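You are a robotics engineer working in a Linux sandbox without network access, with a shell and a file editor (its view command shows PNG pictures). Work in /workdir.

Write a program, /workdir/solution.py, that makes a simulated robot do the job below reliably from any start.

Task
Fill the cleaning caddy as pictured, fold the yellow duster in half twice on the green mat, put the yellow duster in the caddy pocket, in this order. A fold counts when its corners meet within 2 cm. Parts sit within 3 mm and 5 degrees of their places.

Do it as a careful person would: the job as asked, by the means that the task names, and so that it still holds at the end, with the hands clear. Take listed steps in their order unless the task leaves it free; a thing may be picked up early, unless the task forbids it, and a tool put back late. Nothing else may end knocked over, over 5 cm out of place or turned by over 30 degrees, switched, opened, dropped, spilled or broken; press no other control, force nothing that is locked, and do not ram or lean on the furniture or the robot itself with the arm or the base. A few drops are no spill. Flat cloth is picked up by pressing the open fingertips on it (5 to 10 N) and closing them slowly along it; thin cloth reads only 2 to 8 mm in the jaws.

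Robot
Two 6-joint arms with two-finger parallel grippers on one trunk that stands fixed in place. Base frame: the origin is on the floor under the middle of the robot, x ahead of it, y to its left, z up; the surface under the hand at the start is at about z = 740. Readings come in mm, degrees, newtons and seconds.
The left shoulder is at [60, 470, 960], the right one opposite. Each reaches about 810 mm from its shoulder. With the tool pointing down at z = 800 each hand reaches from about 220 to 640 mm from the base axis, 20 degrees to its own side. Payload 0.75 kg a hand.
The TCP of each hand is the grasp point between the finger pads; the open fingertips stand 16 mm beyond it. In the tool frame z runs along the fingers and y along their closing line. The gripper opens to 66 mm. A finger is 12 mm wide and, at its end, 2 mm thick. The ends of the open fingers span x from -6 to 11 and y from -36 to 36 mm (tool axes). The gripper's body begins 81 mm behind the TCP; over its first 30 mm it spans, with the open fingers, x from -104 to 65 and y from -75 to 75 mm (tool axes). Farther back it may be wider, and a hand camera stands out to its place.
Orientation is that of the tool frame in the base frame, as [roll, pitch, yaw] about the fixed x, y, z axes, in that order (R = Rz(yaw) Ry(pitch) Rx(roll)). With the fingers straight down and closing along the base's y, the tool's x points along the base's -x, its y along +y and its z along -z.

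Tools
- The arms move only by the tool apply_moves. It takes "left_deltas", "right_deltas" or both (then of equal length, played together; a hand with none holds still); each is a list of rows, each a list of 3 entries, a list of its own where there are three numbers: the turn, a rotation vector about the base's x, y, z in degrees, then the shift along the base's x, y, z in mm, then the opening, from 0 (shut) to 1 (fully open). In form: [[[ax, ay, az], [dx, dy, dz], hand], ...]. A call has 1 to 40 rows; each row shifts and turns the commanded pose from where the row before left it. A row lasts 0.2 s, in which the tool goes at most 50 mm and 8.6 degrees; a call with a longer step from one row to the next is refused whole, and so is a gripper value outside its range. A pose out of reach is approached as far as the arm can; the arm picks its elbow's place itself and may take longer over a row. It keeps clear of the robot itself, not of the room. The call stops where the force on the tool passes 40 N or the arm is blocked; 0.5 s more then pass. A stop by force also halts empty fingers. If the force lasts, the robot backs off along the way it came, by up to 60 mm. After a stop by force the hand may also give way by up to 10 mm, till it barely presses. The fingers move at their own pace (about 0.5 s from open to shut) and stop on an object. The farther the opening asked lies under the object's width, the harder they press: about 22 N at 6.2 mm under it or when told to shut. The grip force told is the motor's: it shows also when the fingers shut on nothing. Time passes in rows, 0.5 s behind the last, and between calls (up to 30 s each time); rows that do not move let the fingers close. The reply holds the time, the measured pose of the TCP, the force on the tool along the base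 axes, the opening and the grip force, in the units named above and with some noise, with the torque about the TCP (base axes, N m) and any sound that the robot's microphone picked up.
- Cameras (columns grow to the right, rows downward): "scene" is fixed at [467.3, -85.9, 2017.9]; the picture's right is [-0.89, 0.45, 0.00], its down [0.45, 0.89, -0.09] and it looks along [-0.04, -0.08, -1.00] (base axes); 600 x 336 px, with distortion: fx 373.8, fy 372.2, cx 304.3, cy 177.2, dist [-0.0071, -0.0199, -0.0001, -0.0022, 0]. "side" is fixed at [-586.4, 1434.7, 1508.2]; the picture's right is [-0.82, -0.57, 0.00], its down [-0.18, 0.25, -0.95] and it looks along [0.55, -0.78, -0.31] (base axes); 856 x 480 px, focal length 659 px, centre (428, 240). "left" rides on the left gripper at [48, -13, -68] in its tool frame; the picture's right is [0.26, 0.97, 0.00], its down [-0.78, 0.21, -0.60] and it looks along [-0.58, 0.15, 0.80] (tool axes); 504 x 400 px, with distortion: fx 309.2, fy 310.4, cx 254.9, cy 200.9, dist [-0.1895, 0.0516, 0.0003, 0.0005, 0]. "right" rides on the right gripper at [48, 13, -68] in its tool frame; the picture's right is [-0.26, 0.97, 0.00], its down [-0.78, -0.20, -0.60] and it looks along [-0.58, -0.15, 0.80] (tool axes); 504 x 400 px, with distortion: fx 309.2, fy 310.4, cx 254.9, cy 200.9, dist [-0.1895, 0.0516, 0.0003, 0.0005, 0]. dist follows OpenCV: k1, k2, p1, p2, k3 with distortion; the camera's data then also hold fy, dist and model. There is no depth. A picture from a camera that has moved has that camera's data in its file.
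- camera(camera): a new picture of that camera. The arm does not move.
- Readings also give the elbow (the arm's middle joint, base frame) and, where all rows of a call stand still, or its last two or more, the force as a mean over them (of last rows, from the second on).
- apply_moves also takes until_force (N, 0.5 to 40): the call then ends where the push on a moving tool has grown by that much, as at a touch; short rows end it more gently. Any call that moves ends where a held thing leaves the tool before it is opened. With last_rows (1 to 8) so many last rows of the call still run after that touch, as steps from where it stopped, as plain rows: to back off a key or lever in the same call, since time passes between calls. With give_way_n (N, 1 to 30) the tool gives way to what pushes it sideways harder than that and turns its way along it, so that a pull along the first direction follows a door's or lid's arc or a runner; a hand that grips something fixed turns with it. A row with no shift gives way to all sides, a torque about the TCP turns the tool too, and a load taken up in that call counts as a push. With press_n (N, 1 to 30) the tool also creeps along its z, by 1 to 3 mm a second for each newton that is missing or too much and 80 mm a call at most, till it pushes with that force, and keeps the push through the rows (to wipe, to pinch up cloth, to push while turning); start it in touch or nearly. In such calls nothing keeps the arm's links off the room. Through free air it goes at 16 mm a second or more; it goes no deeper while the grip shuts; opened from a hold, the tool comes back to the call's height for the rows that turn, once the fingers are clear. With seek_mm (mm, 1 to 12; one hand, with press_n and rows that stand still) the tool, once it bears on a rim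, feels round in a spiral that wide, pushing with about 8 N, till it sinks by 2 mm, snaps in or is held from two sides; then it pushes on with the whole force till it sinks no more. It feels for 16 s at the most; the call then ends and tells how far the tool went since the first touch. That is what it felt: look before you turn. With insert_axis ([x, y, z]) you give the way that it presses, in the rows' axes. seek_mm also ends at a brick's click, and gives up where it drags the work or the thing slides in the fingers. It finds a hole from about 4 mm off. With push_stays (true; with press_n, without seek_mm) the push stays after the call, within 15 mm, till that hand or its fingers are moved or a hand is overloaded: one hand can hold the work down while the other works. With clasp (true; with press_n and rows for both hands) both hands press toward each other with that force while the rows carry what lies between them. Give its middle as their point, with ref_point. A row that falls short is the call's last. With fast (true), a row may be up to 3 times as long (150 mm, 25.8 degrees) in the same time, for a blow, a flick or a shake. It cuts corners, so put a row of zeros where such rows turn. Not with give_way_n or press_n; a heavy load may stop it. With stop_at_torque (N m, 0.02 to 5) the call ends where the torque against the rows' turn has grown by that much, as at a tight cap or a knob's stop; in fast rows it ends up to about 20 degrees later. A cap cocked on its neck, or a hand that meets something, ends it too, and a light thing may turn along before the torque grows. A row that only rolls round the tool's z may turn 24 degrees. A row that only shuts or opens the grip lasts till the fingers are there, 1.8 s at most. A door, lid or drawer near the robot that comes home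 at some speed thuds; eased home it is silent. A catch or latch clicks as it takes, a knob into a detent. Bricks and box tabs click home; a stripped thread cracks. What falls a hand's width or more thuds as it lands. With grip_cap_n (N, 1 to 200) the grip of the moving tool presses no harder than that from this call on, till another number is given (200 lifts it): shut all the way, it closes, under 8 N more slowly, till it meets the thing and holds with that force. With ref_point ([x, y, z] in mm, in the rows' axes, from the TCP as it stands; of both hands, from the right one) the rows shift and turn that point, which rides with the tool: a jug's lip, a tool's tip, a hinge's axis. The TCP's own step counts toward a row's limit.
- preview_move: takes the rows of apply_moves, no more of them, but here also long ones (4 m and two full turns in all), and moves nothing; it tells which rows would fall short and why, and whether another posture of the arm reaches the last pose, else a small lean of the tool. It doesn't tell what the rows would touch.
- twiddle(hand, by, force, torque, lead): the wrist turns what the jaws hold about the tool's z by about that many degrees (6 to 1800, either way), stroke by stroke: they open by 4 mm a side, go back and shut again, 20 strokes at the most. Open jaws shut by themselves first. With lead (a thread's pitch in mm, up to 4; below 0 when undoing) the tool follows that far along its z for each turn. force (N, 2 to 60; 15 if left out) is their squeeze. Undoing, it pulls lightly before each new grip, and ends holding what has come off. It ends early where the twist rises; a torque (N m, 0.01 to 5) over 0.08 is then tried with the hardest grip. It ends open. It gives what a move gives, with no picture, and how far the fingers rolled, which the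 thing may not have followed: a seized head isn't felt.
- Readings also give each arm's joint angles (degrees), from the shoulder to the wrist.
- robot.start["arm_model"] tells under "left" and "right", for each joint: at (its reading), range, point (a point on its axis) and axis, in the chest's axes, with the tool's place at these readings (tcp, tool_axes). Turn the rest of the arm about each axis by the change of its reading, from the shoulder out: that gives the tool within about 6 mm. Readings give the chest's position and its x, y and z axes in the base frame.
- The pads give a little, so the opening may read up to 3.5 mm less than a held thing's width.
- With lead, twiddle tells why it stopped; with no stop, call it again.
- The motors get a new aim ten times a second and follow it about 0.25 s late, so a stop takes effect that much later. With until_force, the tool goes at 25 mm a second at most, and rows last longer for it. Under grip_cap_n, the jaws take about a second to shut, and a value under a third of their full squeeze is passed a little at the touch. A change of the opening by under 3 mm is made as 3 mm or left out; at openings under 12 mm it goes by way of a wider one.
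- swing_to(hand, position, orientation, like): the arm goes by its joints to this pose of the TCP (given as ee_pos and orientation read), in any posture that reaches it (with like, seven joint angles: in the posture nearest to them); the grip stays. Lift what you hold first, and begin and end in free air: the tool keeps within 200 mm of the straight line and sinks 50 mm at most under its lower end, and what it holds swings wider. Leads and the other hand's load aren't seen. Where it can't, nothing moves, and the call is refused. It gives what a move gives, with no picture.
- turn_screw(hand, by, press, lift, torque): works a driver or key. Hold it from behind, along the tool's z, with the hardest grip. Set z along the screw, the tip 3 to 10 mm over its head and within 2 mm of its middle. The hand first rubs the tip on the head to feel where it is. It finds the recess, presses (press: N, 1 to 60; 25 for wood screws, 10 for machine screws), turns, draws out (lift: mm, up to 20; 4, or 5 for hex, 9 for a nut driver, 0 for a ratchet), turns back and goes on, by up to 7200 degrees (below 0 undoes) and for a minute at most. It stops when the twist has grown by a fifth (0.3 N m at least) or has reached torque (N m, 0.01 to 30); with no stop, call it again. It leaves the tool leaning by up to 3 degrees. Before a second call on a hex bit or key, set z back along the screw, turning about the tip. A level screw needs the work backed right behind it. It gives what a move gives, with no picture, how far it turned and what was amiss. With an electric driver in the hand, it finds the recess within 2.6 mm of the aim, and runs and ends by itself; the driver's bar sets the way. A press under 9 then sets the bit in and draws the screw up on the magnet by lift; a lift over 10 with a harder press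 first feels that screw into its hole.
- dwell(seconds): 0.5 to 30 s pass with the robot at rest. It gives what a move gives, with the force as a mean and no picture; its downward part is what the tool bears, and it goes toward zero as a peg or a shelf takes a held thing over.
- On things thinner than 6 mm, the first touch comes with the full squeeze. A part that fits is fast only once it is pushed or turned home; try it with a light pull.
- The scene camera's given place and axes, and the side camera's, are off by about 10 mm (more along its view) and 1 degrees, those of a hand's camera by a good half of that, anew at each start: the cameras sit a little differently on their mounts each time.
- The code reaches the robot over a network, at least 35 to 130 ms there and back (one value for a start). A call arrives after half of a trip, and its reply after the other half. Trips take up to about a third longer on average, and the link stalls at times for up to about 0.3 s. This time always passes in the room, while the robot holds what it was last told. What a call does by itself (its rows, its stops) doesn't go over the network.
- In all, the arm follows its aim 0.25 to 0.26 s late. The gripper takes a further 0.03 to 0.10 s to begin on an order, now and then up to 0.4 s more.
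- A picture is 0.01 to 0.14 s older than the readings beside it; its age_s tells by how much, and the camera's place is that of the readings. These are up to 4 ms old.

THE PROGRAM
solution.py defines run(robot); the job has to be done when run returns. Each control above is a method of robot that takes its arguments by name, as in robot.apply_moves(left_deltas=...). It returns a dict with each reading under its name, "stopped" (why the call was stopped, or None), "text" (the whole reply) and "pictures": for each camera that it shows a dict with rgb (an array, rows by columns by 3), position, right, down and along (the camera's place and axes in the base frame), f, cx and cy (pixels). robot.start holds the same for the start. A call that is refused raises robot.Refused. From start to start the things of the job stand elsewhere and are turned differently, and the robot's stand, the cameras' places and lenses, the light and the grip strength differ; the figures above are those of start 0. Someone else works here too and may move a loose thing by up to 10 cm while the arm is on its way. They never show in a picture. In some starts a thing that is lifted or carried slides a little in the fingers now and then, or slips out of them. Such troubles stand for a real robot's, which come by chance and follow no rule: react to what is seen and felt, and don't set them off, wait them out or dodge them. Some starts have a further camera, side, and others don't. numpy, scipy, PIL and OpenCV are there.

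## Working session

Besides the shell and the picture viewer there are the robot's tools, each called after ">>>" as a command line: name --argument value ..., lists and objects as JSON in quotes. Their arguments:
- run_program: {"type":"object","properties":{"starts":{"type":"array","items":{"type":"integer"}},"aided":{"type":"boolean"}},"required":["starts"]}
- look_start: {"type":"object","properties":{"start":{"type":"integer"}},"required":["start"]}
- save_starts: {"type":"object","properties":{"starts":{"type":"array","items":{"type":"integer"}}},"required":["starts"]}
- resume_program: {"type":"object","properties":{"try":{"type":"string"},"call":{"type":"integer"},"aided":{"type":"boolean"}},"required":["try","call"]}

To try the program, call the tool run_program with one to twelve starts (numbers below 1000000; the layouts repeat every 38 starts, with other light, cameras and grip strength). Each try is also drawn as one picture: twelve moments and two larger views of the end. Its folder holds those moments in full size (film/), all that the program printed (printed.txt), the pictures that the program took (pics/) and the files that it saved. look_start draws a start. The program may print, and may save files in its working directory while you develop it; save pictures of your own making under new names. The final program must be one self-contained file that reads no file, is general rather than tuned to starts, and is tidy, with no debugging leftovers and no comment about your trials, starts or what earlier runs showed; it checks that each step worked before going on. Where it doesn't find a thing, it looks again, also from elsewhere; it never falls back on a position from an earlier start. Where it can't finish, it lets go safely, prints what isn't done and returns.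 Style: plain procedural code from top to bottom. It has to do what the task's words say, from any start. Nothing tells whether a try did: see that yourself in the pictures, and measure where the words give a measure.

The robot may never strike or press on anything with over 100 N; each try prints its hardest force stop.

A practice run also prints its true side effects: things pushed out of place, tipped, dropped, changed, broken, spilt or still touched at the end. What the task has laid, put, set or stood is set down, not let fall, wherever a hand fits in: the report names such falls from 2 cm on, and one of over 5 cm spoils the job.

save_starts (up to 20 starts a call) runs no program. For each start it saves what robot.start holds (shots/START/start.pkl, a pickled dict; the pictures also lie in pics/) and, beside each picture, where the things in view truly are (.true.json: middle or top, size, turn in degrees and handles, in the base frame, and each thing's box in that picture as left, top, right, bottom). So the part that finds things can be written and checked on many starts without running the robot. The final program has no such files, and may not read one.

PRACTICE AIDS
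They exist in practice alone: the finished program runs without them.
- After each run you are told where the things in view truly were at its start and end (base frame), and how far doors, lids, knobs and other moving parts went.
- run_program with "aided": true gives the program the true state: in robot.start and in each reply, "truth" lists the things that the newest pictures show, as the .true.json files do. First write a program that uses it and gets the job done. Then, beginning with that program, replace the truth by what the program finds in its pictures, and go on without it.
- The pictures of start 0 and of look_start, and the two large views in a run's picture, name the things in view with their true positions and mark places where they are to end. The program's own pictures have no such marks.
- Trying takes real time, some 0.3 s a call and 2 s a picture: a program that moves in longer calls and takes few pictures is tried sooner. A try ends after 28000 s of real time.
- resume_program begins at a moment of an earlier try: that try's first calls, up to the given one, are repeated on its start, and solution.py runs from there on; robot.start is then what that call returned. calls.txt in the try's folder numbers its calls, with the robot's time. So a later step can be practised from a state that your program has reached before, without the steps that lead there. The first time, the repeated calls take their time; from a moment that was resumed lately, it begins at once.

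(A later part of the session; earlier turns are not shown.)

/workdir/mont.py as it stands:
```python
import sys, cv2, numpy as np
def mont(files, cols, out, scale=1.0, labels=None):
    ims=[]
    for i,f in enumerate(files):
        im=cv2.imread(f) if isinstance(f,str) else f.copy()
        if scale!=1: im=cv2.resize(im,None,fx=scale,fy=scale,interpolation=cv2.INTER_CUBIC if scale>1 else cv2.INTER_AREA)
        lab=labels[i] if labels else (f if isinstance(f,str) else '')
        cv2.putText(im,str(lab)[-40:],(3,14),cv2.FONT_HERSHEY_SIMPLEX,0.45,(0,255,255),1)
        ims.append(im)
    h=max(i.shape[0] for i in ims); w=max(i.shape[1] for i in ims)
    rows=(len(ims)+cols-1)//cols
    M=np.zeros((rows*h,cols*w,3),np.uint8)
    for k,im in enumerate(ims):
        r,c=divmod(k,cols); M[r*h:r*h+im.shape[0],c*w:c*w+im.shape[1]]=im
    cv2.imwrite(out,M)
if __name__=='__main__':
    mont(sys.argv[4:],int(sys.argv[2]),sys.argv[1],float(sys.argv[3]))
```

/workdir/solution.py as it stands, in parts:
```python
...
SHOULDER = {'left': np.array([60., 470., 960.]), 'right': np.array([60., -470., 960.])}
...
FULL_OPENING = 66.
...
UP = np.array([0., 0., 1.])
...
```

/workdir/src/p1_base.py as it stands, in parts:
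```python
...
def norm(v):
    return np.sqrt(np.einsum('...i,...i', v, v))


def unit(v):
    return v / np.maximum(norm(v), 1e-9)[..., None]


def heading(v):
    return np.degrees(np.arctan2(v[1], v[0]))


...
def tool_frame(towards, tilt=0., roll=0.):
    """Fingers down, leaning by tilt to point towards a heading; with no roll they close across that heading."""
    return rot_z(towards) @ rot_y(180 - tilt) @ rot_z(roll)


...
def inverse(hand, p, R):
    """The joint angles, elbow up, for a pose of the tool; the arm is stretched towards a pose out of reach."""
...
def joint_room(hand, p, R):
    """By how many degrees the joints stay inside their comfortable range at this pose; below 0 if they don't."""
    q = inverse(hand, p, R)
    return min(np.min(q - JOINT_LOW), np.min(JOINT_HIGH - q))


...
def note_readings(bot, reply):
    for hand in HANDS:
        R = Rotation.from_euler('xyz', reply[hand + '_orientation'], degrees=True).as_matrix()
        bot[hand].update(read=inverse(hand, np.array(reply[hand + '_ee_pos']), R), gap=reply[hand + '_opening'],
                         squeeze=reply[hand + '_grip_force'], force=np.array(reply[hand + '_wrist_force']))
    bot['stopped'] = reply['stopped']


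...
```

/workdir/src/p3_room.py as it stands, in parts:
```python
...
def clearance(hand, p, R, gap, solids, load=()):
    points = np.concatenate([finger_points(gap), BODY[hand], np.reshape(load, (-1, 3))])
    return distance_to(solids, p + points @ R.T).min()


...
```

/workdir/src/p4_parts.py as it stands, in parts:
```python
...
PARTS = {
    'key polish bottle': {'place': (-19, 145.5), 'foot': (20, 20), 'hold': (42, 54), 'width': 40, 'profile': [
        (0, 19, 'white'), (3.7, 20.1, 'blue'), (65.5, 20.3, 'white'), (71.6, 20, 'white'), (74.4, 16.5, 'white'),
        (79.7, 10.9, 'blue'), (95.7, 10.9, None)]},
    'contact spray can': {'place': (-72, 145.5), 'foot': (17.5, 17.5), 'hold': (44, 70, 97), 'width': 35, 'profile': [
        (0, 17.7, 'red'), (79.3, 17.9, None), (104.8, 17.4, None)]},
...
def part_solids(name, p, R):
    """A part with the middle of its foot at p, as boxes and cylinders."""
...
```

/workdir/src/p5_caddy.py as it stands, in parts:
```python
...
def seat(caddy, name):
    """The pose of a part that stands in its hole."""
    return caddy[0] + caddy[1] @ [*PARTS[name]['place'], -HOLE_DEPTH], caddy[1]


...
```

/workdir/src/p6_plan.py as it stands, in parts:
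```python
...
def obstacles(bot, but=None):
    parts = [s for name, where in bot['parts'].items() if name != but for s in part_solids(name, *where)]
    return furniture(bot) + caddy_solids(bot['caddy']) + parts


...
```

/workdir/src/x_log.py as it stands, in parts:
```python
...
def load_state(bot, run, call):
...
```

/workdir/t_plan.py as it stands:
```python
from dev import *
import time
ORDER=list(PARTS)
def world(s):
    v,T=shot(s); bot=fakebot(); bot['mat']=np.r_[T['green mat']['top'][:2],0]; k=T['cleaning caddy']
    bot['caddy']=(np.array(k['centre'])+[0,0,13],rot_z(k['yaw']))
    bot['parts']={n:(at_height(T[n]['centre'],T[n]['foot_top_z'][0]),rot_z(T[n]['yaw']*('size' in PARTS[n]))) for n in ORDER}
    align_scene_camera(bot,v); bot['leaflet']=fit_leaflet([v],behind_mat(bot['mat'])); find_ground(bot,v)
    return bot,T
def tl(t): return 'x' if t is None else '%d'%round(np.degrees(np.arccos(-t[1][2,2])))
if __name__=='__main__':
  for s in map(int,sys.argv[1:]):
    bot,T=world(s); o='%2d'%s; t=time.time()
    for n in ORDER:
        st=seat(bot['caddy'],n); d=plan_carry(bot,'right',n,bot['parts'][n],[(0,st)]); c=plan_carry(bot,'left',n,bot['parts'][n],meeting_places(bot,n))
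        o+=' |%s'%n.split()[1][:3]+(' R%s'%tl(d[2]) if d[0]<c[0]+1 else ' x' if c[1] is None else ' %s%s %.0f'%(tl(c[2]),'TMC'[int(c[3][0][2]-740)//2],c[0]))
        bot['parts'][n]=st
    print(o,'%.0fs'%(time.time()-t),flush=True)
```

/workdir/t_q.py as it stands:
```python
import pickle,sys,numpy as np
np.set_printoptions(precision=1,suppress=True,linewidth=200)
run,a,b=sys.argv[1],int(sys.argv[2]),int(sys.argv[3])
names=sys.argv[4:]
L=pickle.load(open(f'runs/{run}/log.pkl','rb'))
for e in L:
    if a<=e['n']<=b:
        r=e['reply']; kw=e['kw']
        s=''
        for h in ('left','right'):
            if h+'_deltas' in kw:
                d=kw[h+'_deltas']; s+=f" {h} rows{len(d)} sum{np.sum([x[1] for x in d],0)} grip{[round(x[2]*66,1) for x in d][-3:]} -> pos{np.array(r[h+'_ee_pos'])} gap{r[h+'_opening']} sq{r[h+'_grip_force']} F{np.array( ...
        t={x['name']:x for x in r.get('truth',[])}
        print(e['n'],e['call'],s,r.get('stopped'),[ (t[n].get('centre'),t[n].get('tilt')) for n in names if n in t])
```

View /workdir/v/a.png

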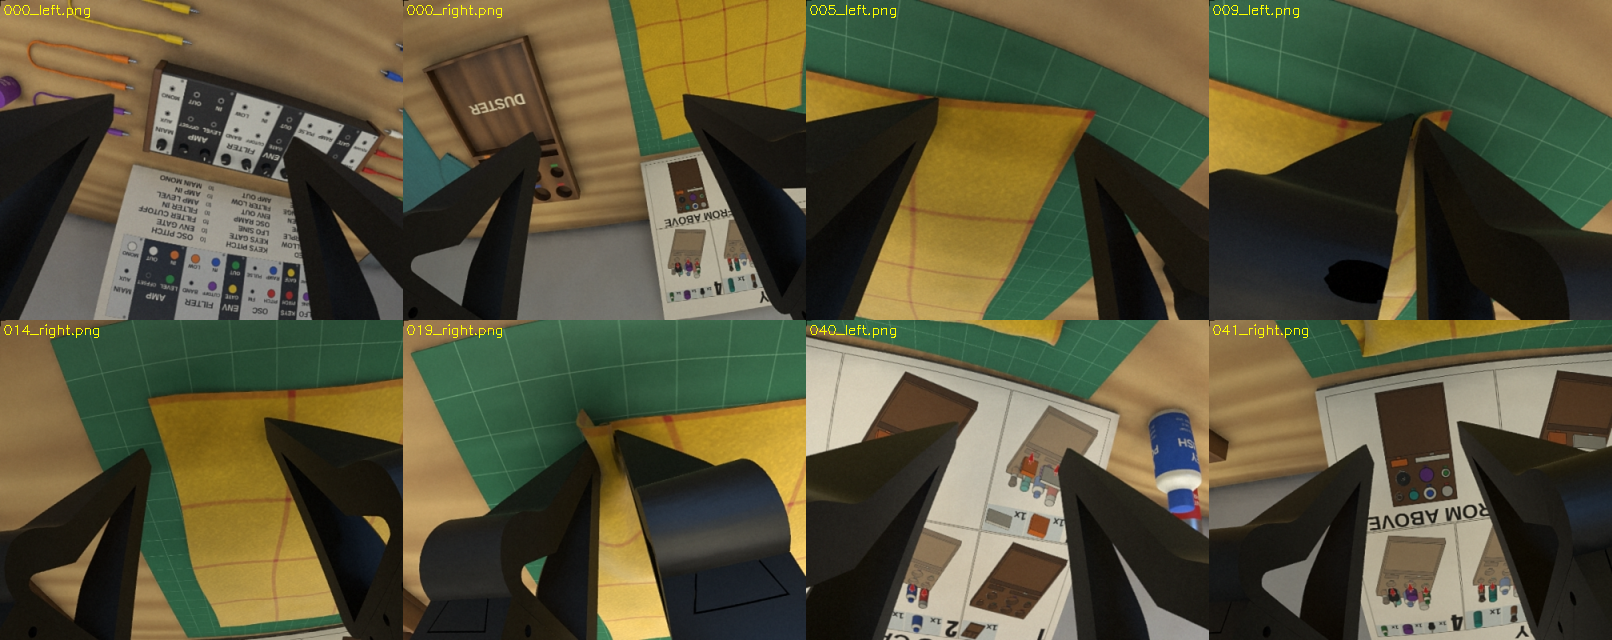

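```bash
cd /workdir
cat > src/p9_cloth.py <<'E'


# ---------------------------------------------------------------- handling the duster

def fingertip(R):
    """The middle between the fingertips' lowest points, in the tool frame."""
    return np.array([2.5 + 6 * np.clip(-4 * R[2, 0], -1, 1), 0, 16])


def touching(point, R):
    return point - R @ fingertip(R), R


def cloth_poses(bot, hand, point, across, gap):
    """Poses, the best first, with both fingertips level at a point and closing along a direction."""
    found = []
    for towards in heading(across) + np.array([-90, 90]):
        for tilt in range(-20, 52, 3):
            tool = touching(point, tool_frame(towards, tilt))
            room, free = joint_room(hand, *tool), clearance(hand, tool[0] + 12 * UP, tool[1], gap, obstacles(bot))
            if room > 2 and free > 3:
                found.append((abs(tilt) / 10 + 20 / room + 10 / free + (inverse(hand, *tool)[5] / 120) ** 2, tool))
    return [tool for _, tool in sorted(found, key=lambda option: option[0])]


def press(bot, shifts, gaps, force=6.):
    """Play rows of shifts and openings while the hands press down."""
    deltas = {hand + '_deltas': [[[0, 0, 0], np.array(shift, float).tolist(), gap / FULL_OPENING]
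                                 for shift, gap in zip(shifts[hand], gaps)] for hand in shifts}
    note_readings(bot, bot['robot'].apply_moves(**deltas, press_n=force, insert_axis=[0, 0, -1]))
    for hand in shifts:
        bot[hand]['grip'] = gaps[-1] / FULL_OPENING
E
cat > t_cl.py <<'E'
from dev import *
from t_plan import world
def tl(t): return 'x' if not t else '%d'%round(np.degrees(np.arccos(-t[0][1][2,2])))
for s in range(38):
    bot,T=world(s); C=np.array(T['yellow duster']['own_corners']); C[:,2]=743; mid=C.mean(0)
    parts=bot['parts']; bot['parts']={n:seat(bot['caddy'],n) for n in PARTS}
    o='%2d '%s; S=[x for n in parts for x in part_solids(n,*parts[n])]; fr=99
    for h,a,b in (('left',3,0),('right',2,1)):
        d=unit(C[a]-mid); P=cloth_poses(bot,h,C[a]-10*d,d,40); d2=unit(C[b]-mid); Q=cloth_poses(bot,h,C[b]-10*d2,d2,30); Q2=cloth_poses(bot,h,C[b]-10*d2,C[b]-C[a],30)
        o+=' %s %d:%s -> %d:%s/%s'%(h[0],norm((C[a]-SHOULDER[h])[:2]),tl(P),norm((C[b]-SHOULDER[h])[:2]),tl(Q),tl(Q2))
        for X in (P,Q,Q2):
            if X: fr=min(fr,clearance(h,*X[0],40,S))
    L=C[0]*.75+C[3]*.25; R=C[1]*.75+C[2]*.25
    o+=' | fold2 %d:%s/%s -> %d:%s'%(norm((L-SHOULDER['right'])[:2]),tl(cloth_poses(bot,'right',L,L-R,40)),tl(cloth_poses(bot,'right',L,C[3]-C[0],40)),norm((R-SHOULDER['right'])[:2]),tl(cloth_poses(bot,'right',R,L-R,40)))
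    print(o,'| parts %.0f'%fr,'caddy',bot['caddy'][0][:2].round(),round(T['cleaning caddy']['yaw']),'mid',mid[:2].round())
E
python3 t_cl.py
```

```text
 0  l 711:49 -> 592:13/10 r 523:1 -> 246:2/2 | fold2 467:1/1 -> 314:2 | parts 15 caddy [ 496. -529.] -92 mid [ 410. -215.]
 1  l 696:40 -> 531:1/1 r 586:4 -> 325:1/11 | fold2 567:1/1 -> 387:1 | parts 22 caddy [ 454. -427.] 91 mid [ 456. -134.]
 2  l 677:34 -> 474:1/1 r 672:34 -> 427:1/1 | fold2 678:x/43 -> 484:1 | parts 36 caddy [ 476. -413.] 97 mid [506. -34.]
 3  l 669:31 -> 472:1/1 r 613:16 -> 376:1/1 | fold2 638:37/25 -> 430:1 | parts -2 caddy [ 471. -455.] 103 mid [466. -64.]
 4  l 616:16 -> 415:1/1 r 681:43 -> 445:1/1 | fold2 704:x/x -> 499:1 | parts 28 caddy [ 506. -346.] -80 mid [477.  20.]
 5  l 644:25 -> 445:1/1 r 599:10 -> 374:1/1 | fold2 643:x/25 -> 424:1 | parts 17 caddy [ 557. -436.] 106 mid [444. -46.]
 6  l 608:13 -> 386:1/1 r 634:22 -> 432:1/1 | fold2 709:x/49 -> 475:1 | parts 57 caddy [ 464. -347.] -80 mid [445.  26.]
 7  l 632:19 -> 423:1/1 r 664:31 -> 436:1/1 | fold2 699:x/49 -> 487:1 | parts 34 caddy [ 473. -357.] -84 mid [476.   8.]
 8  l 638:22 -> 441:1/1 r 647:28 -> 411:1/1 | fold2 671:x/37 -> 465:1 | parts 11 caddy [ 471. -354.] -93 mid [470. -20.]
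 9  l 639:22 -> 467:1/1 r 590:7 -> 346:1/1 | fold2 607:16/13 -> 402:1 | parts 11 caddy [ 548. -442.] 100 mid [434. -73.]
10  l 631:19 -> 421:1/1 r 661:28 -> 434:1/1 | fold2 699:x/49 -> 485:1 | parts 34 caddy [ 443. -311.] -96 mid [474.   8.]
11  l 606:13 -> 429:1/1 r 649:25 -> 406:1/1 | fold2 660:x/34 -> 462:1 | parts 16 caddy [ 438. -427.] -3 mid [454. -12.]
12  l 603:13 -> 392:1/1 r 637:22 -> 425:1/1 | fold2 699:x/49 -> 471:1 | parts -5 caddy [ 472. -394.] -102 mid [444.  20.]
13  l 587:7 -> 411:1/1 r 656:28 -> 415:1/1 | fold2 671:x/40 -> 471:1 | parts 24 caddy [ 493. -381.] 98 mid [446.   6.]
14  l 672:34 -> 503:1/1 r 622:19 -> 364:1/1 | fold2 605:16/13 -> 425:1 | parts -13 caddy [ 454. -395.] -90 mid [470. -90.]
15  l 666:31 -> 484:1/1 r 580:4 -> 339:1/1 | fold2 600:13/13 -> 394:1 | parts 4 caddy [ 478. -471.] -85 mid [442. -92.]
16  l 734:49 -> 556:1/1 r 633:22 -> 367:1/1 | fold2 596:10/10 -> 431:1 | parts -12 caddy [ 643. -500.] 93 mid [ 506. -134.]
17  l 668:31 -> 476:1/1 r 695:43 -> 441:1/1 | fold2 680:x/49 -> 501:1 | parts 15 caddy [ 438. -427.] 7 mid [516. -26.]
18  l 635:22 -> 444:1/1 r 628:19 -> 392:1/1 | fold2 653:x/31 -> 445:1 | parts 37 caddy [ 494. -403.] -173 mid [456. -34.]
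19  l 707:46 -> 532:1/1 r 567:1 -> 312:1/2 | fold2 563:1/1 -> 372:1 | parts 4 caddy [ 528. -528.] -82 mid [ 450. -142.]
20  l 670:31 -> 502:1/1 r 585:4 -> 333:1/1 | fold2 584:4/7 -> 392:1 | parts 43 caddy [ 512. -436.] -85 mid [ 446. -106.]
21  l 674:34 -> 512:1/1 r 621:28 -> 358:1/1 | fold2 595:10/10 -> 421:1 | parts 4 caddy [ 486. -427.] -94 mid [ 470. -100.]
22  l 591:7 -> 370:1/1 r 650:25 -> 448:1/1 | fold2 724:x/x -> 491:1 | parts 11 caddy [ 495. -355.] -76 mid [444.  46.]
23  l 582:4 -> 394:1/1 r 587:7 -> 377:1/1 | fold2 654:x/28 -> 421:1 | parts 22 caddy [ 444. -398.] -88 mid [402. -10.]
24  l 667:31 -> 499:1/1 r 598:10 -> 344:1/1 | fold2 593:10/10 -> 404:1 | parts 54 caddy [ 533. -518.] -92 mid [452. -98.]
25  l 619:16 -> 414:1/1 r 621:16 -> 403:1/1 | fold2 676:x/37 -> 451:1 | parts 77 caddy [ 457. -351.] -86 mid [444.  -8.]
26  l 646:25 -> 479:1/1 r 624:19 -> 370:2/1 | fold2 617:22/19 -> 430:x | parts 20 caddy [ 447. -435.] -14 mid [460. -68.]
27  l 654:28 -> 470:1/1 r 601:10 -> 360:1/1 | fold2 621:25/19 -> 415:1 | parts 7 caddy [ 585. -465.] 83 mid [450. -70.]
28  l 608:13 -> 404:1/1 r 653:28 -> 430:1/1 | fold2 697:x/49 -> 480:7 | parts 20 caddy [ 490. -366.] 2 mid [456.  16.]
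29  l 691:40 -> 517:1/1 r 624:37 -> 364:1/1 | fold2 603:13/13 -> 426:1 | parts 1 caddy [ 525. -422.] -87 mid [ 480. -102.]
30  l 664:31 -> 487:1/1 r 605:13 -> 356:1/1 | fold2 609:19/16 -> 414:1 | parts 13 caddy [ 471. -437.] -88 mid [456. -84.]
31  l 612:16 -> 422:1/1 r 621:16 -> 392:1/1 | fold2 659:x/31 -> 444:1 | parts -8 caddy [ 511. -458.] 96 mid [440. -18.]
32  l 601:10 -> 431:1/1 r 651:28 -> 404:1/1 | fold2 654:46/31 -> 462:1 | parts 0 caddy [ 469. -414.] -69 mid [452. -14.]
33  l 747:x -> 571:1/4 r 631:22 -> 363:1/1 | fold2 586:7/7 -> 428:1 | parts 45 caddy [ 515. -527.] 80 mid [ 510. -150.]
34  l 696:40 -> 531:1/1 r 586:4 -> 325:1/1 | fold2 567:1/1 -> 387:1 | parts -5 caddy [ 476. -510.] -75 mid [ 456. -134.]
35  l 616:16 -> 400:1/1 r 676:34 -> 454:1/1 | fold2 721:x/x -> 504:1 | parts 11 caddy [ 490. -356.] -81 mid [474.  34.]
36  l 585:7 -> 383:1/1 r 653:28 -> 432:1/1 | fold2 702:x/49 -> 481:1 | parts 17 caddy [ 479. -371.] 97 mid [442.  32.]
37  l 719:49 -> 519:1/1 r 655:28 -> 403:1/1 | fold2 647:37/31 -> 463:1 | parts 5 caddy [ 522. -496.] 78 mid [518. -84.]
```

```bash
cd /workdir; ls; wc -l src/*; cat build.sh
```

```text
__pycache__
an2.py
b1.py
b2.py
b3.py
b4.py
build.sh
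cad.py
cadgeo.pkl
dev.py
e1.py
e2.py
e3.py
e4.py
ed.py
errfit.py
head.py
kin.py
mkhold.py
mont.py
pics
plot.py
poses0.pkl
poses41.pkl
poses49.pkl
poses66.pkl
poses97.pkl
runs
sheet.py
shots
solution.py
src
start0
t1.py
t_31.py
t_b.py
t_bl.py
t_bx.py
t_cad.py
t_cad2.py
t_cal.py
t_cal2.py
t_cl.py
t_col.py
t_col2.py
t_ctl.py
t_drift.py
t_ev.py
t_far.py
t_hand.py
t_hold.py
t_hv.py
t_lead.py
t_leaf.py
t_model.py
t_part.py
t_plan.py
t_prof.py
t_prof2.py
t_prof3.py
t_q.py
t_reach.py
t_tip.py
t_tr.py
t_v.py
v
vis.py
  351 src/old_p7.txt
  346 src/p1_base.py
  131 src/p2_calib.py
  138 src/p3_room.py
  269 src/p4_parts.py
   81 src/p5_caddy.py
  123 src/p6_plan.py
  184 src/p7_find.py
  363 src/p8_handle.py
   32 src/p9_cloth.py
   78 src/x_log.py
 2096 total
#!/bin/bash
# build.sh eN.py : experiment build;  build.sh : final build
cd /workdir
if [ -n "$1" ]; then cat src/p*.py src/x_log.py "$@" > solution.py; else cat src/p*.py > solution.py; fi
python3 -m py_compile solution.py && wc -l solution.py
```

```bash
cd /workdir; cat src/p1_base.py src/p2_calib.py
```

```text
"""Fill the cleaning caddy, fold the duster twice and lay it in the caddy's pocket.

Lengths are in mm and angles in degrees. A pose is a position and a rotation matrix in the base frame.
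"""
from functools import cache

import cv2
import numpy as np
from scipy.spatial import cKDTree
from scipy.spatial.transform import Rotation

# ---------------------------------------------------------------- the robot

HANDS = ('left', 'right')
SHOULDER = {'left': np.array([60., 470., 960.]), 'right': np.array([60., -470., 960.])}
SENSE = {'left': -1, 'right': 1}
UPPER_ARM, FOREARM, WRIST_TO_TCP = np.array([59.55, 0., 300.]), 300., 199.7
JOINT_LOW = np.array([-150., -45., 22., -100., 6., -168.])
JOINT_HIGH = np.array([150., 71.5, 165., 100., 120., 168.])
CAMERA_AT = {'left': np.array([47.3, -12.6, -67.]), 'right': np.array([47.5, 12.6, -68.6])}
CAMERA_TURN = {'left': [-31.155, -23.985, 72.43], 'right': [-25.677, -33.36, 100.8]}
FULL_OPENING = 66.
# The likely size of an arm's errors: its joints (6), its camera's place and turn (3 + 3), its foot's place and lean (3 + 2).
ERROR_SPREAD = np.array([1., .4, .4, 2.5, 1.5, 2.5, 4, 4, 4, .35, .35, .1, 3.5, 3.5, 1.2, .3, .3])
UP = np.array([0., 0., 1.])
TABLE = 740.


class Trouble(Exception):
    """A step did not work."""


# ---------------------------------------------------------------- geometry

def rot_z(angle):
    c, s = np.cos(np.radians(angle)), np.sin(np.radians(angle))
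    return np.array([[c, -s, 0.], [s, c, 0.], [0., 0., 1.]])


def rot_y(angle):
    c, s = np.cos(np.radians(angle)), np.sin(np.radians(angle))
    return np.array([[c, 0., s], [0., 1., 0.], [-s, 0., c]])


def turn(vector):
    return Rotation.from_rotvec(vector, degrees=True).as_matrix()


def turn_of(R):
    return Rotation.from_matrix(R).as_rotvec(degrees=True)


def norm(v):
    return np.sqrt(np.einsum('...i,...i', v, v))


def unit(v):
    return v / np.maximum(norm(v), 1e-9)[..., None]


def heading(v):
    return np.degrees(np.arctan2(v[1], v[0]))


def wrap(angle, period=360.):
    return (angle + period / 2) % period - period / 2


def at_height(p, z):
    return np.array([p[0], p[1], z])


def compose(outer, inner):
    return outer[0] + outer[1] @ inner[0], outer[1] @ inner[1]


def invert(frame):
    return -frame[0] @ frame[1], frame[1].T


def refine(misfit, x, prior, spread, tolerance, noise):
    """One Gauss-Newton step on x; misfits well beyond the tolerance count for little."""
    now = misfit(x)
    slopes = np.array([(misfit(x + step) - now) * 1e3 for step in np.diag(spread) / 1e3]).reshape(len(x), -1)
    weighted = slopes / (1 + (now / tolerance) ** 2) / noise ** 2
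    return x - spread * np.linalg.solve(weighted @ slopes.T + np.eye(len(x)), weighted @ now + (x - prior) / spread)


def tool_frame(towards, tilt=0., roll=0.):
    """Fingers down, leaning by tilt to point towards a heading; with no roll they close across that heading."""
    return rot_z(towards) @ rot_y(180 - tilt) @ rot_z(roll)


def forward(hand, q):
    """The tool's pose at these joint angles."""
    s = SENSE[hand]
    R = rot_z(s * q[0]) @ rot_y(q[1])
    p = SHOULDER[hand] + R @ UPPER_ARM
    R = R @ rot_y(q[2])
    p = p + R[:, 2] * FOREARM
    R = R @ rot_z(s * q[3]) @ rot_y(q[4]) @ rot_z(s * q[5])
    return p + R[:, 2] * WRIST_TO_TCP, R


def inverse(hand, p, R):
    """The joint angles, elbow up, for a pose of the tool; the arm is stretched towards a pose out of reach."""
    s = SENSE[hand]
    w = p - R[:, 2] * WRIST_TO_TCP - SHOULDER[hand]
    upper, crank = norm(UPPER_ARM), np.arctan2(UPPER_ARM[0], UPPER_ARM[2])
    bend = np.arccos(np.clip((w @ w - upper ** 2 - FOREARM ** 2) / (2 * upper * FOREARM), -1, 1))
    lean = np.arctan2(norm(w[:2]), w[2]) - np.arctan2(FOREARM * np.sin(bend), upper + FOREARM * np.cos(bend))
    M = (rot_z(heading(w)) @ rot_y(np.degrees(lean + bend))).T @ R
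    return np.degrees([s * np.arctan2(w[1], w[0]), lean - crank, bend + crank, s * np.arctan2(M[1, 2], M[0, 2]),
                       np.arccos(np.clip(M[2, 2], -1, 1)), s * np.arctan2(M[2, 1], -M[2, 0])])


def joint_room(hand, p, R):
    """By how many degrees the joints stay inside their comfortable range at this pose; below 0 if they don't."""
    q = inverse(hand, p, R)
    return min(np.min(q - JOINT_LOW), np.min(JOINT_HIGH - q))


# ---------------------------------------------------------------- moving

def note_readings(bot, reply):
    for hand in HANDS:
        R = Rotation.from_euler('xyz', reply[hand + '_orientation'], degrees=True).as_matrix()
        bot[hand].update(read=inverse(hand, np.array(reply[hand + '_ee_pos']), R), gap=reply[hand + '_opening'],
                         squeeze=reply[hand + '_grip_force'], force=np.array(reply[hand + '_wrist_force']))
    bot['stopped'] = reply['stopped']


def wake(robot):
    """The program's picture of the robot: for each arm its readings, its last command and its calibration."""
    bot = {'robot': robot, 'gains': {}}
    for hand in HANDS:
        bot[hand] = {'errors': 0 * ERROR_SPREAD, 'grip': 1., 'holds': None, 'load': (), 'width': 0.}
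    note_readings(bot, robot.start)
    for hand in HANDS:
        anchor(bot, hand)
    return bot


def friction_leads(q):
    """How far each joint's command leads its reading while it turns backward and forward; the shoulder's load adds to it."""
    upper, fore, tool = np.sin(np.radians([q[1] + 11, q[1] + q[2], q[1] + q[2] + q[4]]))
    return np.array([[-.14, -.35 - 1.35 * upper - .7 * fore - .15 * tool, -.8, -.1, -.2, -.15],
                     [.14, -.05 - .35 * upper - .1 * tool, -.1, .1, .22, .15]])


def anchor(bot, hand):
    """Rows only shift the command, so set it outright, to where the hand is now."""
    arm = bot[hand]
    arm['aim'] = arm['read'] + friction_leads(arm['read']).mean(0)
    p, R = forward(hand, arm['aim'])
    angles = Rotation.from_matrix(R).as_euler('xyz', degrees=True)
    try:
        note_readings(bot, bot['robot'].swing_to(hand=hand, position=p.tolist(), orientation=angles.tolist(),
                                                 like=np.insert(arm['read'], 2, 0).tolist()))
    except bot['robot'].Refused:
        arm['aim'] = arm['read']


def true_pose(hand, read, errors):
    p, R = forward(hand, read + errors[:6])
    lean = turn([*errors[15:], 0])
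    return SHOULDER[hand] + errors[12:15] + lean @ (p - SHOULDER[hand]), lean @ R


def reading_for(hand, p, R, errors):
    lean = turn([*errors[15:], 0])
    return inverse(hand, SHOULDER[hand] + (p - SHOULDER[hand] - errors[12:15]) @ lean, lean.T @ R) - errors[:6]


def pose(bot, hand):
    return true_pose(hand, bot[hand]['read'], bot[hand]['errors'])


def joints(bot, hand):
    """The joint angles that would put a faultless arm's tool where this one's is."""
    return inverse(hand, *pose(bot, hand))


def steps(count):
    """Fractions of a way that start and end gently."""
    t = np.arange(1, count + 1) / count
    return t - .6 * np.sin(2 * np.pi * t) / (2 * np.pi)


def line(hand, start, end, pace=25.):
    """Joint angles, one set a row, along the straight way between two poses."""
    (p, R), (p_end, R_end) = start, end
    spin = turn_of(R_end @ R.T)
    count = int(max(1, np.ceil(max(norm(p_end - p) / pace, norm(spin) / 5))))
    return [inverse(hand, p + (p_end - p) * t, turn(spin * t) @ R) for t in steps(count)]


def arc(hand, q, q_end, pace=28.):
    """Joint angles, one set a row, turning all joints evenly."""
    poses = [forward(hand, q + (q_end - q) * t) for t in np.linspace(0, 1, 7)]
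    length = sum(norm(b[0] - a[0]) for a, b in zip(poses, poses[1:]))
    angle = sum(norm(turn_of(b[1] @ a[1].T)) for a, b in zip(poses, poses[1:]))
    return [q + (q_end - q) * t for t in steps(int(max(1, np.ceil(max(length / pace, angle / 12)))))]


def aims_for(hand, arm, path):
    """The commands that make the soft, sticking joints follow a path."""
    at, aim, aims = arm['read'].copy(), arm['aim'].copy(), []
    for q in path:
        wanted = reading_for(hand, *forward(hand, q), arm['errors'])
        moves, leads = np.abs(wanted - at) > .04, friction_leads(wanted)
        aim[moves] = (wanted + np.where(wanted > at, leads[1], leads[0]))[moves]
        at[moves] = wanted[moves]
        aims.append(aim.copy())
    return aims


def row_between(hand, q, q_next, grip):
    (p, R), (p_next, R_next) = forward(hand, q), forward(hand, q_next)
    return [turn_of(R_next @ R.T).tolist(), (p_next - p).tolist(), float(grip)]


def astray(arm):
    """Whether an arm's joints are farther from their command than friction and a touch explain."""
    lead, leads = arm['aim'] - arm['read'], friction_leads(arm['read'])
    return np.max(np.maximum(lead - leads[1], leads[0] - lead) / [1, 1, 1, 2, 2, 2]) > 3


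def play(bot, aims, grips=None):
    """Send lists of commanded joint angles, and of openings, to one or both arms."""
    count = max(len(a) for a in aims.values())
    rows, last = {hand: [] for hand in aims}, {hand: bot[hand]['aim'] for hand in aims}
    for i in range(count):
        goal = {hand: aims[hand][min(i, len(aims[hand]) - 1)] for hand in aims}
        whole = [row_between(hand, last[hand], goal[hand], 0) for hand in aims]
        parts = int(max(1, np.ceil(max(max(norm(spin) / 8, norm(shift) / 46) for spin, shift, _ in whole))))
        for hand in aims:
            if grips and hand in grips:
                bot[hand]['grip'] = grips[hand][min(i, len(grips[hand]) - 1)]
            between = np.linspace(last[hand], goal[hand], parts + 1)
            rows[hand] += [row_between(hand, a, b, bot[hand]['grip']) for a, b in zip(between, between[1:])]
        last = goal
    for hand in aims:
        bot[hand]['aim'] = last[hand]
    for first in range(0, len(rows[hand]), 40):
        deltas = {hand + '_deltas': rows[hand][first:first + 40] for hand in aims}
        note_readings(bot, bot['robot'].apply_moves(**deltas))
        if bot['stopped']:
            break
    reason = bot['stopped'] or any(astray(bot[hand]) for hand in aims) and 'an arm fell short of its goal'
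    if reason:
        for hand in aims:
            anchor(bot, hand)
        raise Trouble(reason)


def follow(bot, paths, grips=None):
    """Lead one or both arms along paths of joint angles."""
    play(bot, {hand: aims_for(hand, bot[hand], paths[hand]) for hand in paths}, grips)


def move(bot, hand, p, R, pace=25.):
    follow(bot, {hand: line(hand, pose(bot, hand), (p, R), pace)})


def settle(bot, hand, p, R, within, tries=3):
    """Nudge the joints until the tool is truly at this pose."""
    arm = bot[hand]
    for _ in range(tries):
        if norm(pose(bot, hand)[0] - p) < within:
            return
        off = reading_for(hand, p, R, arm['errors']) - arm['read']
        lead, leads = arm['aim'] - arm['read'], friction_leads(arm['read'])
        lead = np.where(off > 0, np.maximum(lead, leads[1] - .1), np.minimum(lead, leads[0] + .1))
        play(bot, {hand: [np.where(np.abs(off) > [.05, .05, .08, .12, .12, .3], arm['read'] + off + lead, arm['aim'])]})


def set_grip(bot, hand, gap, rows=1):
    grips = np.linspace(bot[hand]['grip'], np.clip(gap / FULL_OPENING, 0, 1), rows + 1)[1:]
    play(bot, {hand: [bot[hand]['aim']] * rows}, {hand: grips})


# ---------------------------------------------------------------- seeing

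def camera_pose(hand, read, errors):
    p, R = true_pose(hand, read, errors)
    return p + R @ (CAMERA_AT[hand] + errors[6:9]), R @ turn(errors[9:12]) @ turn(CAMERA_TURN[hand])


def place_camera(view, errors):
    p, R = true_pose(view['camera'], view['read'], errors)
    view['p'], view['R'] = camera_pose(view['camera'], view['read'], errors)
    view['mount'] = ((view['p'] - p) @ R, R.T @ view['R'])


def view_of(bot, camera, picture):
    axes = np.array([picture['right'], picture['down'], picture['along']], float).T
    rgb = cv2.GaussianBlur(picture['rgb'].astype(np.float32), (0, 0), .7) * bot['gains'].get(camera, 1)
    view = {'camera': camera, 'rgb': rgb,
            'p': np.array(picture['position'], float), 'R': Rotation.from_matrix(axes).as_matrix(),
            'f': np.array([picture['f'], picture.get('fy', picture['f'])]),
            'c': np.array([picture['cx'], picture['cy']]), 'dist': np.array(picture.get('dist', np.zeros(5)), float)}
    if camera in HANDS:
        R = view['R'] @ turn(CAMERA_TURN[camera]).T
        view['read'] = inverse(camera, view['p'] - R @ CAMERA_AT[camera], R)
        view['gap'] = bot[camera]['gap']
        place_camera(view, bot[camera]['errors'])
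    elif camera in bot:
        view['p'], view['R'] = bot[camera]
    return view


def look(bot, camera):
    return view_of(bot, camera, bot['robot'].camera(camera=camera)['pictures'][camera])


def project(view, points):
    """Pixels of points in the base frame; points far outside the view land far outside the picture."""
    local = (points - view['p']) @ view['R']
    x, y = (local[..., i] / np.maximum(local[..., 2], 1e-3) for i in (0, 1))
    r2 = np.minimum(x * x + y * y, 2.5)
    k1, k2, p1, p2, k3 = view['dist']
    gain = 1 + r2 * (k1 + r2 * (k2 + r2 * k3))
    bent = np.stack([x * gain + 2 * p1 * x * y + p2 * (r2 + 2 * x * x),
                     y * gain + 2 * p2 * x * y + p1 * (r2 + 2 * y * y)], -1)
    return np.clip(bent * view['f'] + view['c'], -1e4, 1e4)


def rays(view, pixels):
    """Directions of pixels in the camera's axes."""
    K = np.array([[view['f'][0], 0, view['c'][0]], [0, view['f'][1], view['c'][1]], [0, 0, 1]])
    flat = cv2.undistortPointsIter(np.asarray(pixels, float).reshape(-1, 1, 2), K, view['dist'], None, None,
                                   (cv2.TERM_CRITERIA_COUNT, 20, 0))[:, 0]
    return np.c_[flat, np.ones(len(flat))]


def on_level(p, directions, z):
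    return p + directions * ((z - p[2]) / np.minimum(directions[..., 2], -1e-3))[..., None]


def sample(image, pixels, outside=0.):
    """Values of an image at pixels of any shape."""
    flat = pixels.reshape(-1, 2).astype(np.float32)
    padded = np.concatenate([flat, np.zeros((-len(flat) % 1024, 2), np.float32)]).reshape(-1, 1024, 2)
    values = cv2.remap(image, padded, None, cv2.INTER_LINEAR, borderValue=(outside,) * 4)
    return values.reshape((-1,) + image.shape[2:])[:len(flat)].reshape(pixels.shape[:-1] + image.shape[2:])


# ---------------------------------------------------------------- the mat, and calibrating the arms on it

MAT_HALF, MAT_TOP = np.array([180., 190.]), TABLE + 2
MAT_COLOUR = np.array([.59, 1., .70])


def ratios(rgb):
    return (rgb[..., 0] + 1) / (rgb[..., 1] + 1), (rgb[..., 2] + 1) / (rgb[..., 1] + 1)


def is_mat(rgb):
    red, blue = ratios(rgb)
    return (red > .35) & (red < .8) & (blue > .5) & (blue < .9) & (rgb[..., 1] > 35)


def is_duster(rgb):
    red, blue = ratios(rgb)
    return (red > 1.05) & (red < 1.6) & (blue < .42) & (rgb[..., 0] > 60)


def is_wood(rgb):
    red, blue = ratios(rgb)
    return (red > 1.1) & (red < 1.5) & (blue > .45) & (blue < .82) & (rgb[..., 0] > 60)


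def ground(low, high, step, z):
    """A level grid of points."""
    x, y = np.meshgrid(np.arange(low[0], high[0], step), np.arange(low[1], high[1], step), indexing='ij')
    return np.stack([x, y, np.full_like(x, z, dtype=float)], -1)


def find_mat(views):
    """The mat's middle and turn (x, y, angle), to a centimetre or two, or None."""
    grid = ground((100, -600), (900, 500), 5., MAT_TOP)
    votes = np.zeros(grid.shape[:2], np.float32)
    for view in views:
        rgb = sample(view['rgb'], project(view, grid))
        votes += 1. * (is_mat(rgb) | is_duster(rgb)) - is_wood(rgb)
    votes = np.sign(votes)
    around = ground((-300, -300), (301, 301), 5., 0)
    best = (0, None)
    for angle in range(-30, 31, 3):
        outside = np.max(np.abs(around @ rot_z(angle))[..., :2] - MAT_HALF, -1)
        kernel = (1. * (outside < 0) - ((outside > 0) & (outside < 35))).astype(np.float32)
        score = cv2.filter2D(votes, -1, kernel, borderType=cv2.BORDER_CONSTANT) / np.sum(outside < 0)
        if score.max() > max(best[0], .7):
            best = (score.max(), np.r_[grid[np.unravel_index(score.argmax(), score.shape)][:2], angle])
    return best[1]


def mat_outline(view):
    """Rays to where the mat meets the table in a picture, and rays to points just outside these."""
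    rgb = view['rgb']
    green = rgb[..., 1] - rgb[..., 0]
    mask = cv2.morphologyEx(is_mat(rgb).astype(np.uint8), cv2.MORPH_OPEN, np.ones((3, 3)))
    contours = cv2.findContours(mask, cv2.RETR_LIST, cv2.CHAIN_APPROX_NONE)[0]
    pixels = np.concatenate([np.ones((1, 2))] + [c[::3, 0] for c in contours if len(c) > 60])
    smooth = cv2.GaussianBlur(green, (0, 0), 2)
    out = -unit(sample(np.dstack([cv2.Sobel(smooth, -1, 1, 0), cv2.Sobel(smooth, -1, 0, 1)]), pixels))
    across = np.arange(-4, 5.1, .5)
    colours = sample(rgb, pixels[:, None] + out[:, None] * across[:, None])
    good = is_mat(colours[:, 1]) & is_mat(colours[:, 3]) & is_wood(colours[:, -1]) & is_wood(colours[:, -3])
    profile = colours[..., 1] - colours[..., 0]
    share = (profile - profile[:, -2:-1]) / np.maximum(profile[:, 1:2] - profile[:, -2:-1], 1)
    pixels = pixels + out * (across[0] - .25 + .5 * np.clip(share, 0, 1).sum(1))[:, None]
    return rays(view, pixels)[good], rays(view, pixels + out)[good]


def mat_misfit(p, R, outline, mat, sides=None):
    """How far, as an angle seen from a camera, the outline lies from the mat's sides; and which sides these are."""
    frame, middle = rot_z(mat[2]), np.r_[mat[:2], 0]
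    normals = np.array([[1., 0], [0, 1], [-1, 0], [0, -1]])
    p, R = (p - middle) @ frame, frame.T @ R
    points = on_level(p, outline[0] @ R.T, MAT_TOP)
    if sides is None:
        outward = on_level(p, outline[1] @ R.T, MAT_TOP) - points
        beyond = points[:, :2] @ normals.T - np.tile(MAT_HALF, 2)
        sides = np.argmin(np.abs(beyond) + 300 * (unit(outward[:, :2]) @ normals.T < .3), 1)
    half = MAT_HALF[sides % 2]
    sees_flank = normals[sides] @ p[:2] > half
    points = on_level(p, outline[0] @ R.T, np.where(sees_flank, TABLE, MAT_TOP))
    return (np.sum(points[:, :2] * normals[sides], 1) - half) / norm(points - p), sides


def calibrate(bot, views, mat):
    """Fit both arms' joint and camera errors, and the mat's place, to the mat's outline in the hands' pictures."""
    outlines = [mat_outline(view) for view in views]
    spread = np.r_[ERROR_SPREAD, ERROR_SPREAD, 50, 50, 5]
    prior = np.r_[0 * ERROR_SPREAD, 0 * ERROR_SPREAD, mat]
    x = np.r_[bot['left']['errors'], bot['right']['errors'], mat]

    def misfits(x, sides):
        found = []
        for view, outline, side in zip(views, outlines, sides):
            errors = x[:-3].reshape(2, -1)[HANDS.index(view['camera'])]
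            found.append(mat_misfit(*camera_pose(view['camera'], view['read'], errors), outline, x[-3:], side))
        return np.concatenate([f[0] for f in found]) * 310, [f[1] for f in found]

    for tolerance in (20, 15, 10, 7, 5, 3, 2, 1.5, 1, 1, .7, .7, .7):
        sides = misfits(x, [None] * len(views))[1]
        x = refine(lambda x: misfits(x, sides)[0], x, prior, spread, tolerance, 1.)
    (bot['left']['errors'], bot['right']['errors']), bot['mat'] = x[:-3].reshape(2, -1), x[-3:]
    for view in views:
        place_camera(view, bot[view['camera']]['errors'])
    return np.abs(misfits(x, sides)[0])


def balance_colours(bot, views):
    """Take each camera's colour cast off its pictures, these and all later ones, going by the mat's green."""
    for camera in {view['camera'] for view in views}:
        mine = [view for view in views if view['camera'] == camera]
        green = np.concatenate([view['rgb'][is_mat(view['rgb'])] for view in mine])
        gains = np.float32(MAT_COLOUR / np.median(green / green[:, 1:2], 0))
        bot['gains'][camera] = bot['gains'].get(camera, 1) * gains
        for view in mine:
            view['rgb'] *= gains


def align_scene_camera(bot, view):
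    """Correct the scene camera's given pose so that it sees the mat where the hands found it."""
    outline, x, spread = mat_outline(view), np.zeros(6), np.array([10., 10, 15, 1, 1, 1])

    def misfits(x, sides=None):
        return mat_misfit(view['p'] + x[:3], turn(x[3:]) @ view['R'], outline, bot['mat'], sides)

    for tolerance in (20, 10, 5, 3, 2, 1, .7, .5, .5):
        sides = misfits(x)[1]
        x = refine(lambda x: misfits(x, sides)[0] * view['f'][0], x, np.zeros(6), spread, tolerance, .7)
    bot['scene'] = view['p'], view['R'] = view['p'] + x[:3], turn(x[3:]) @ view['R']
```

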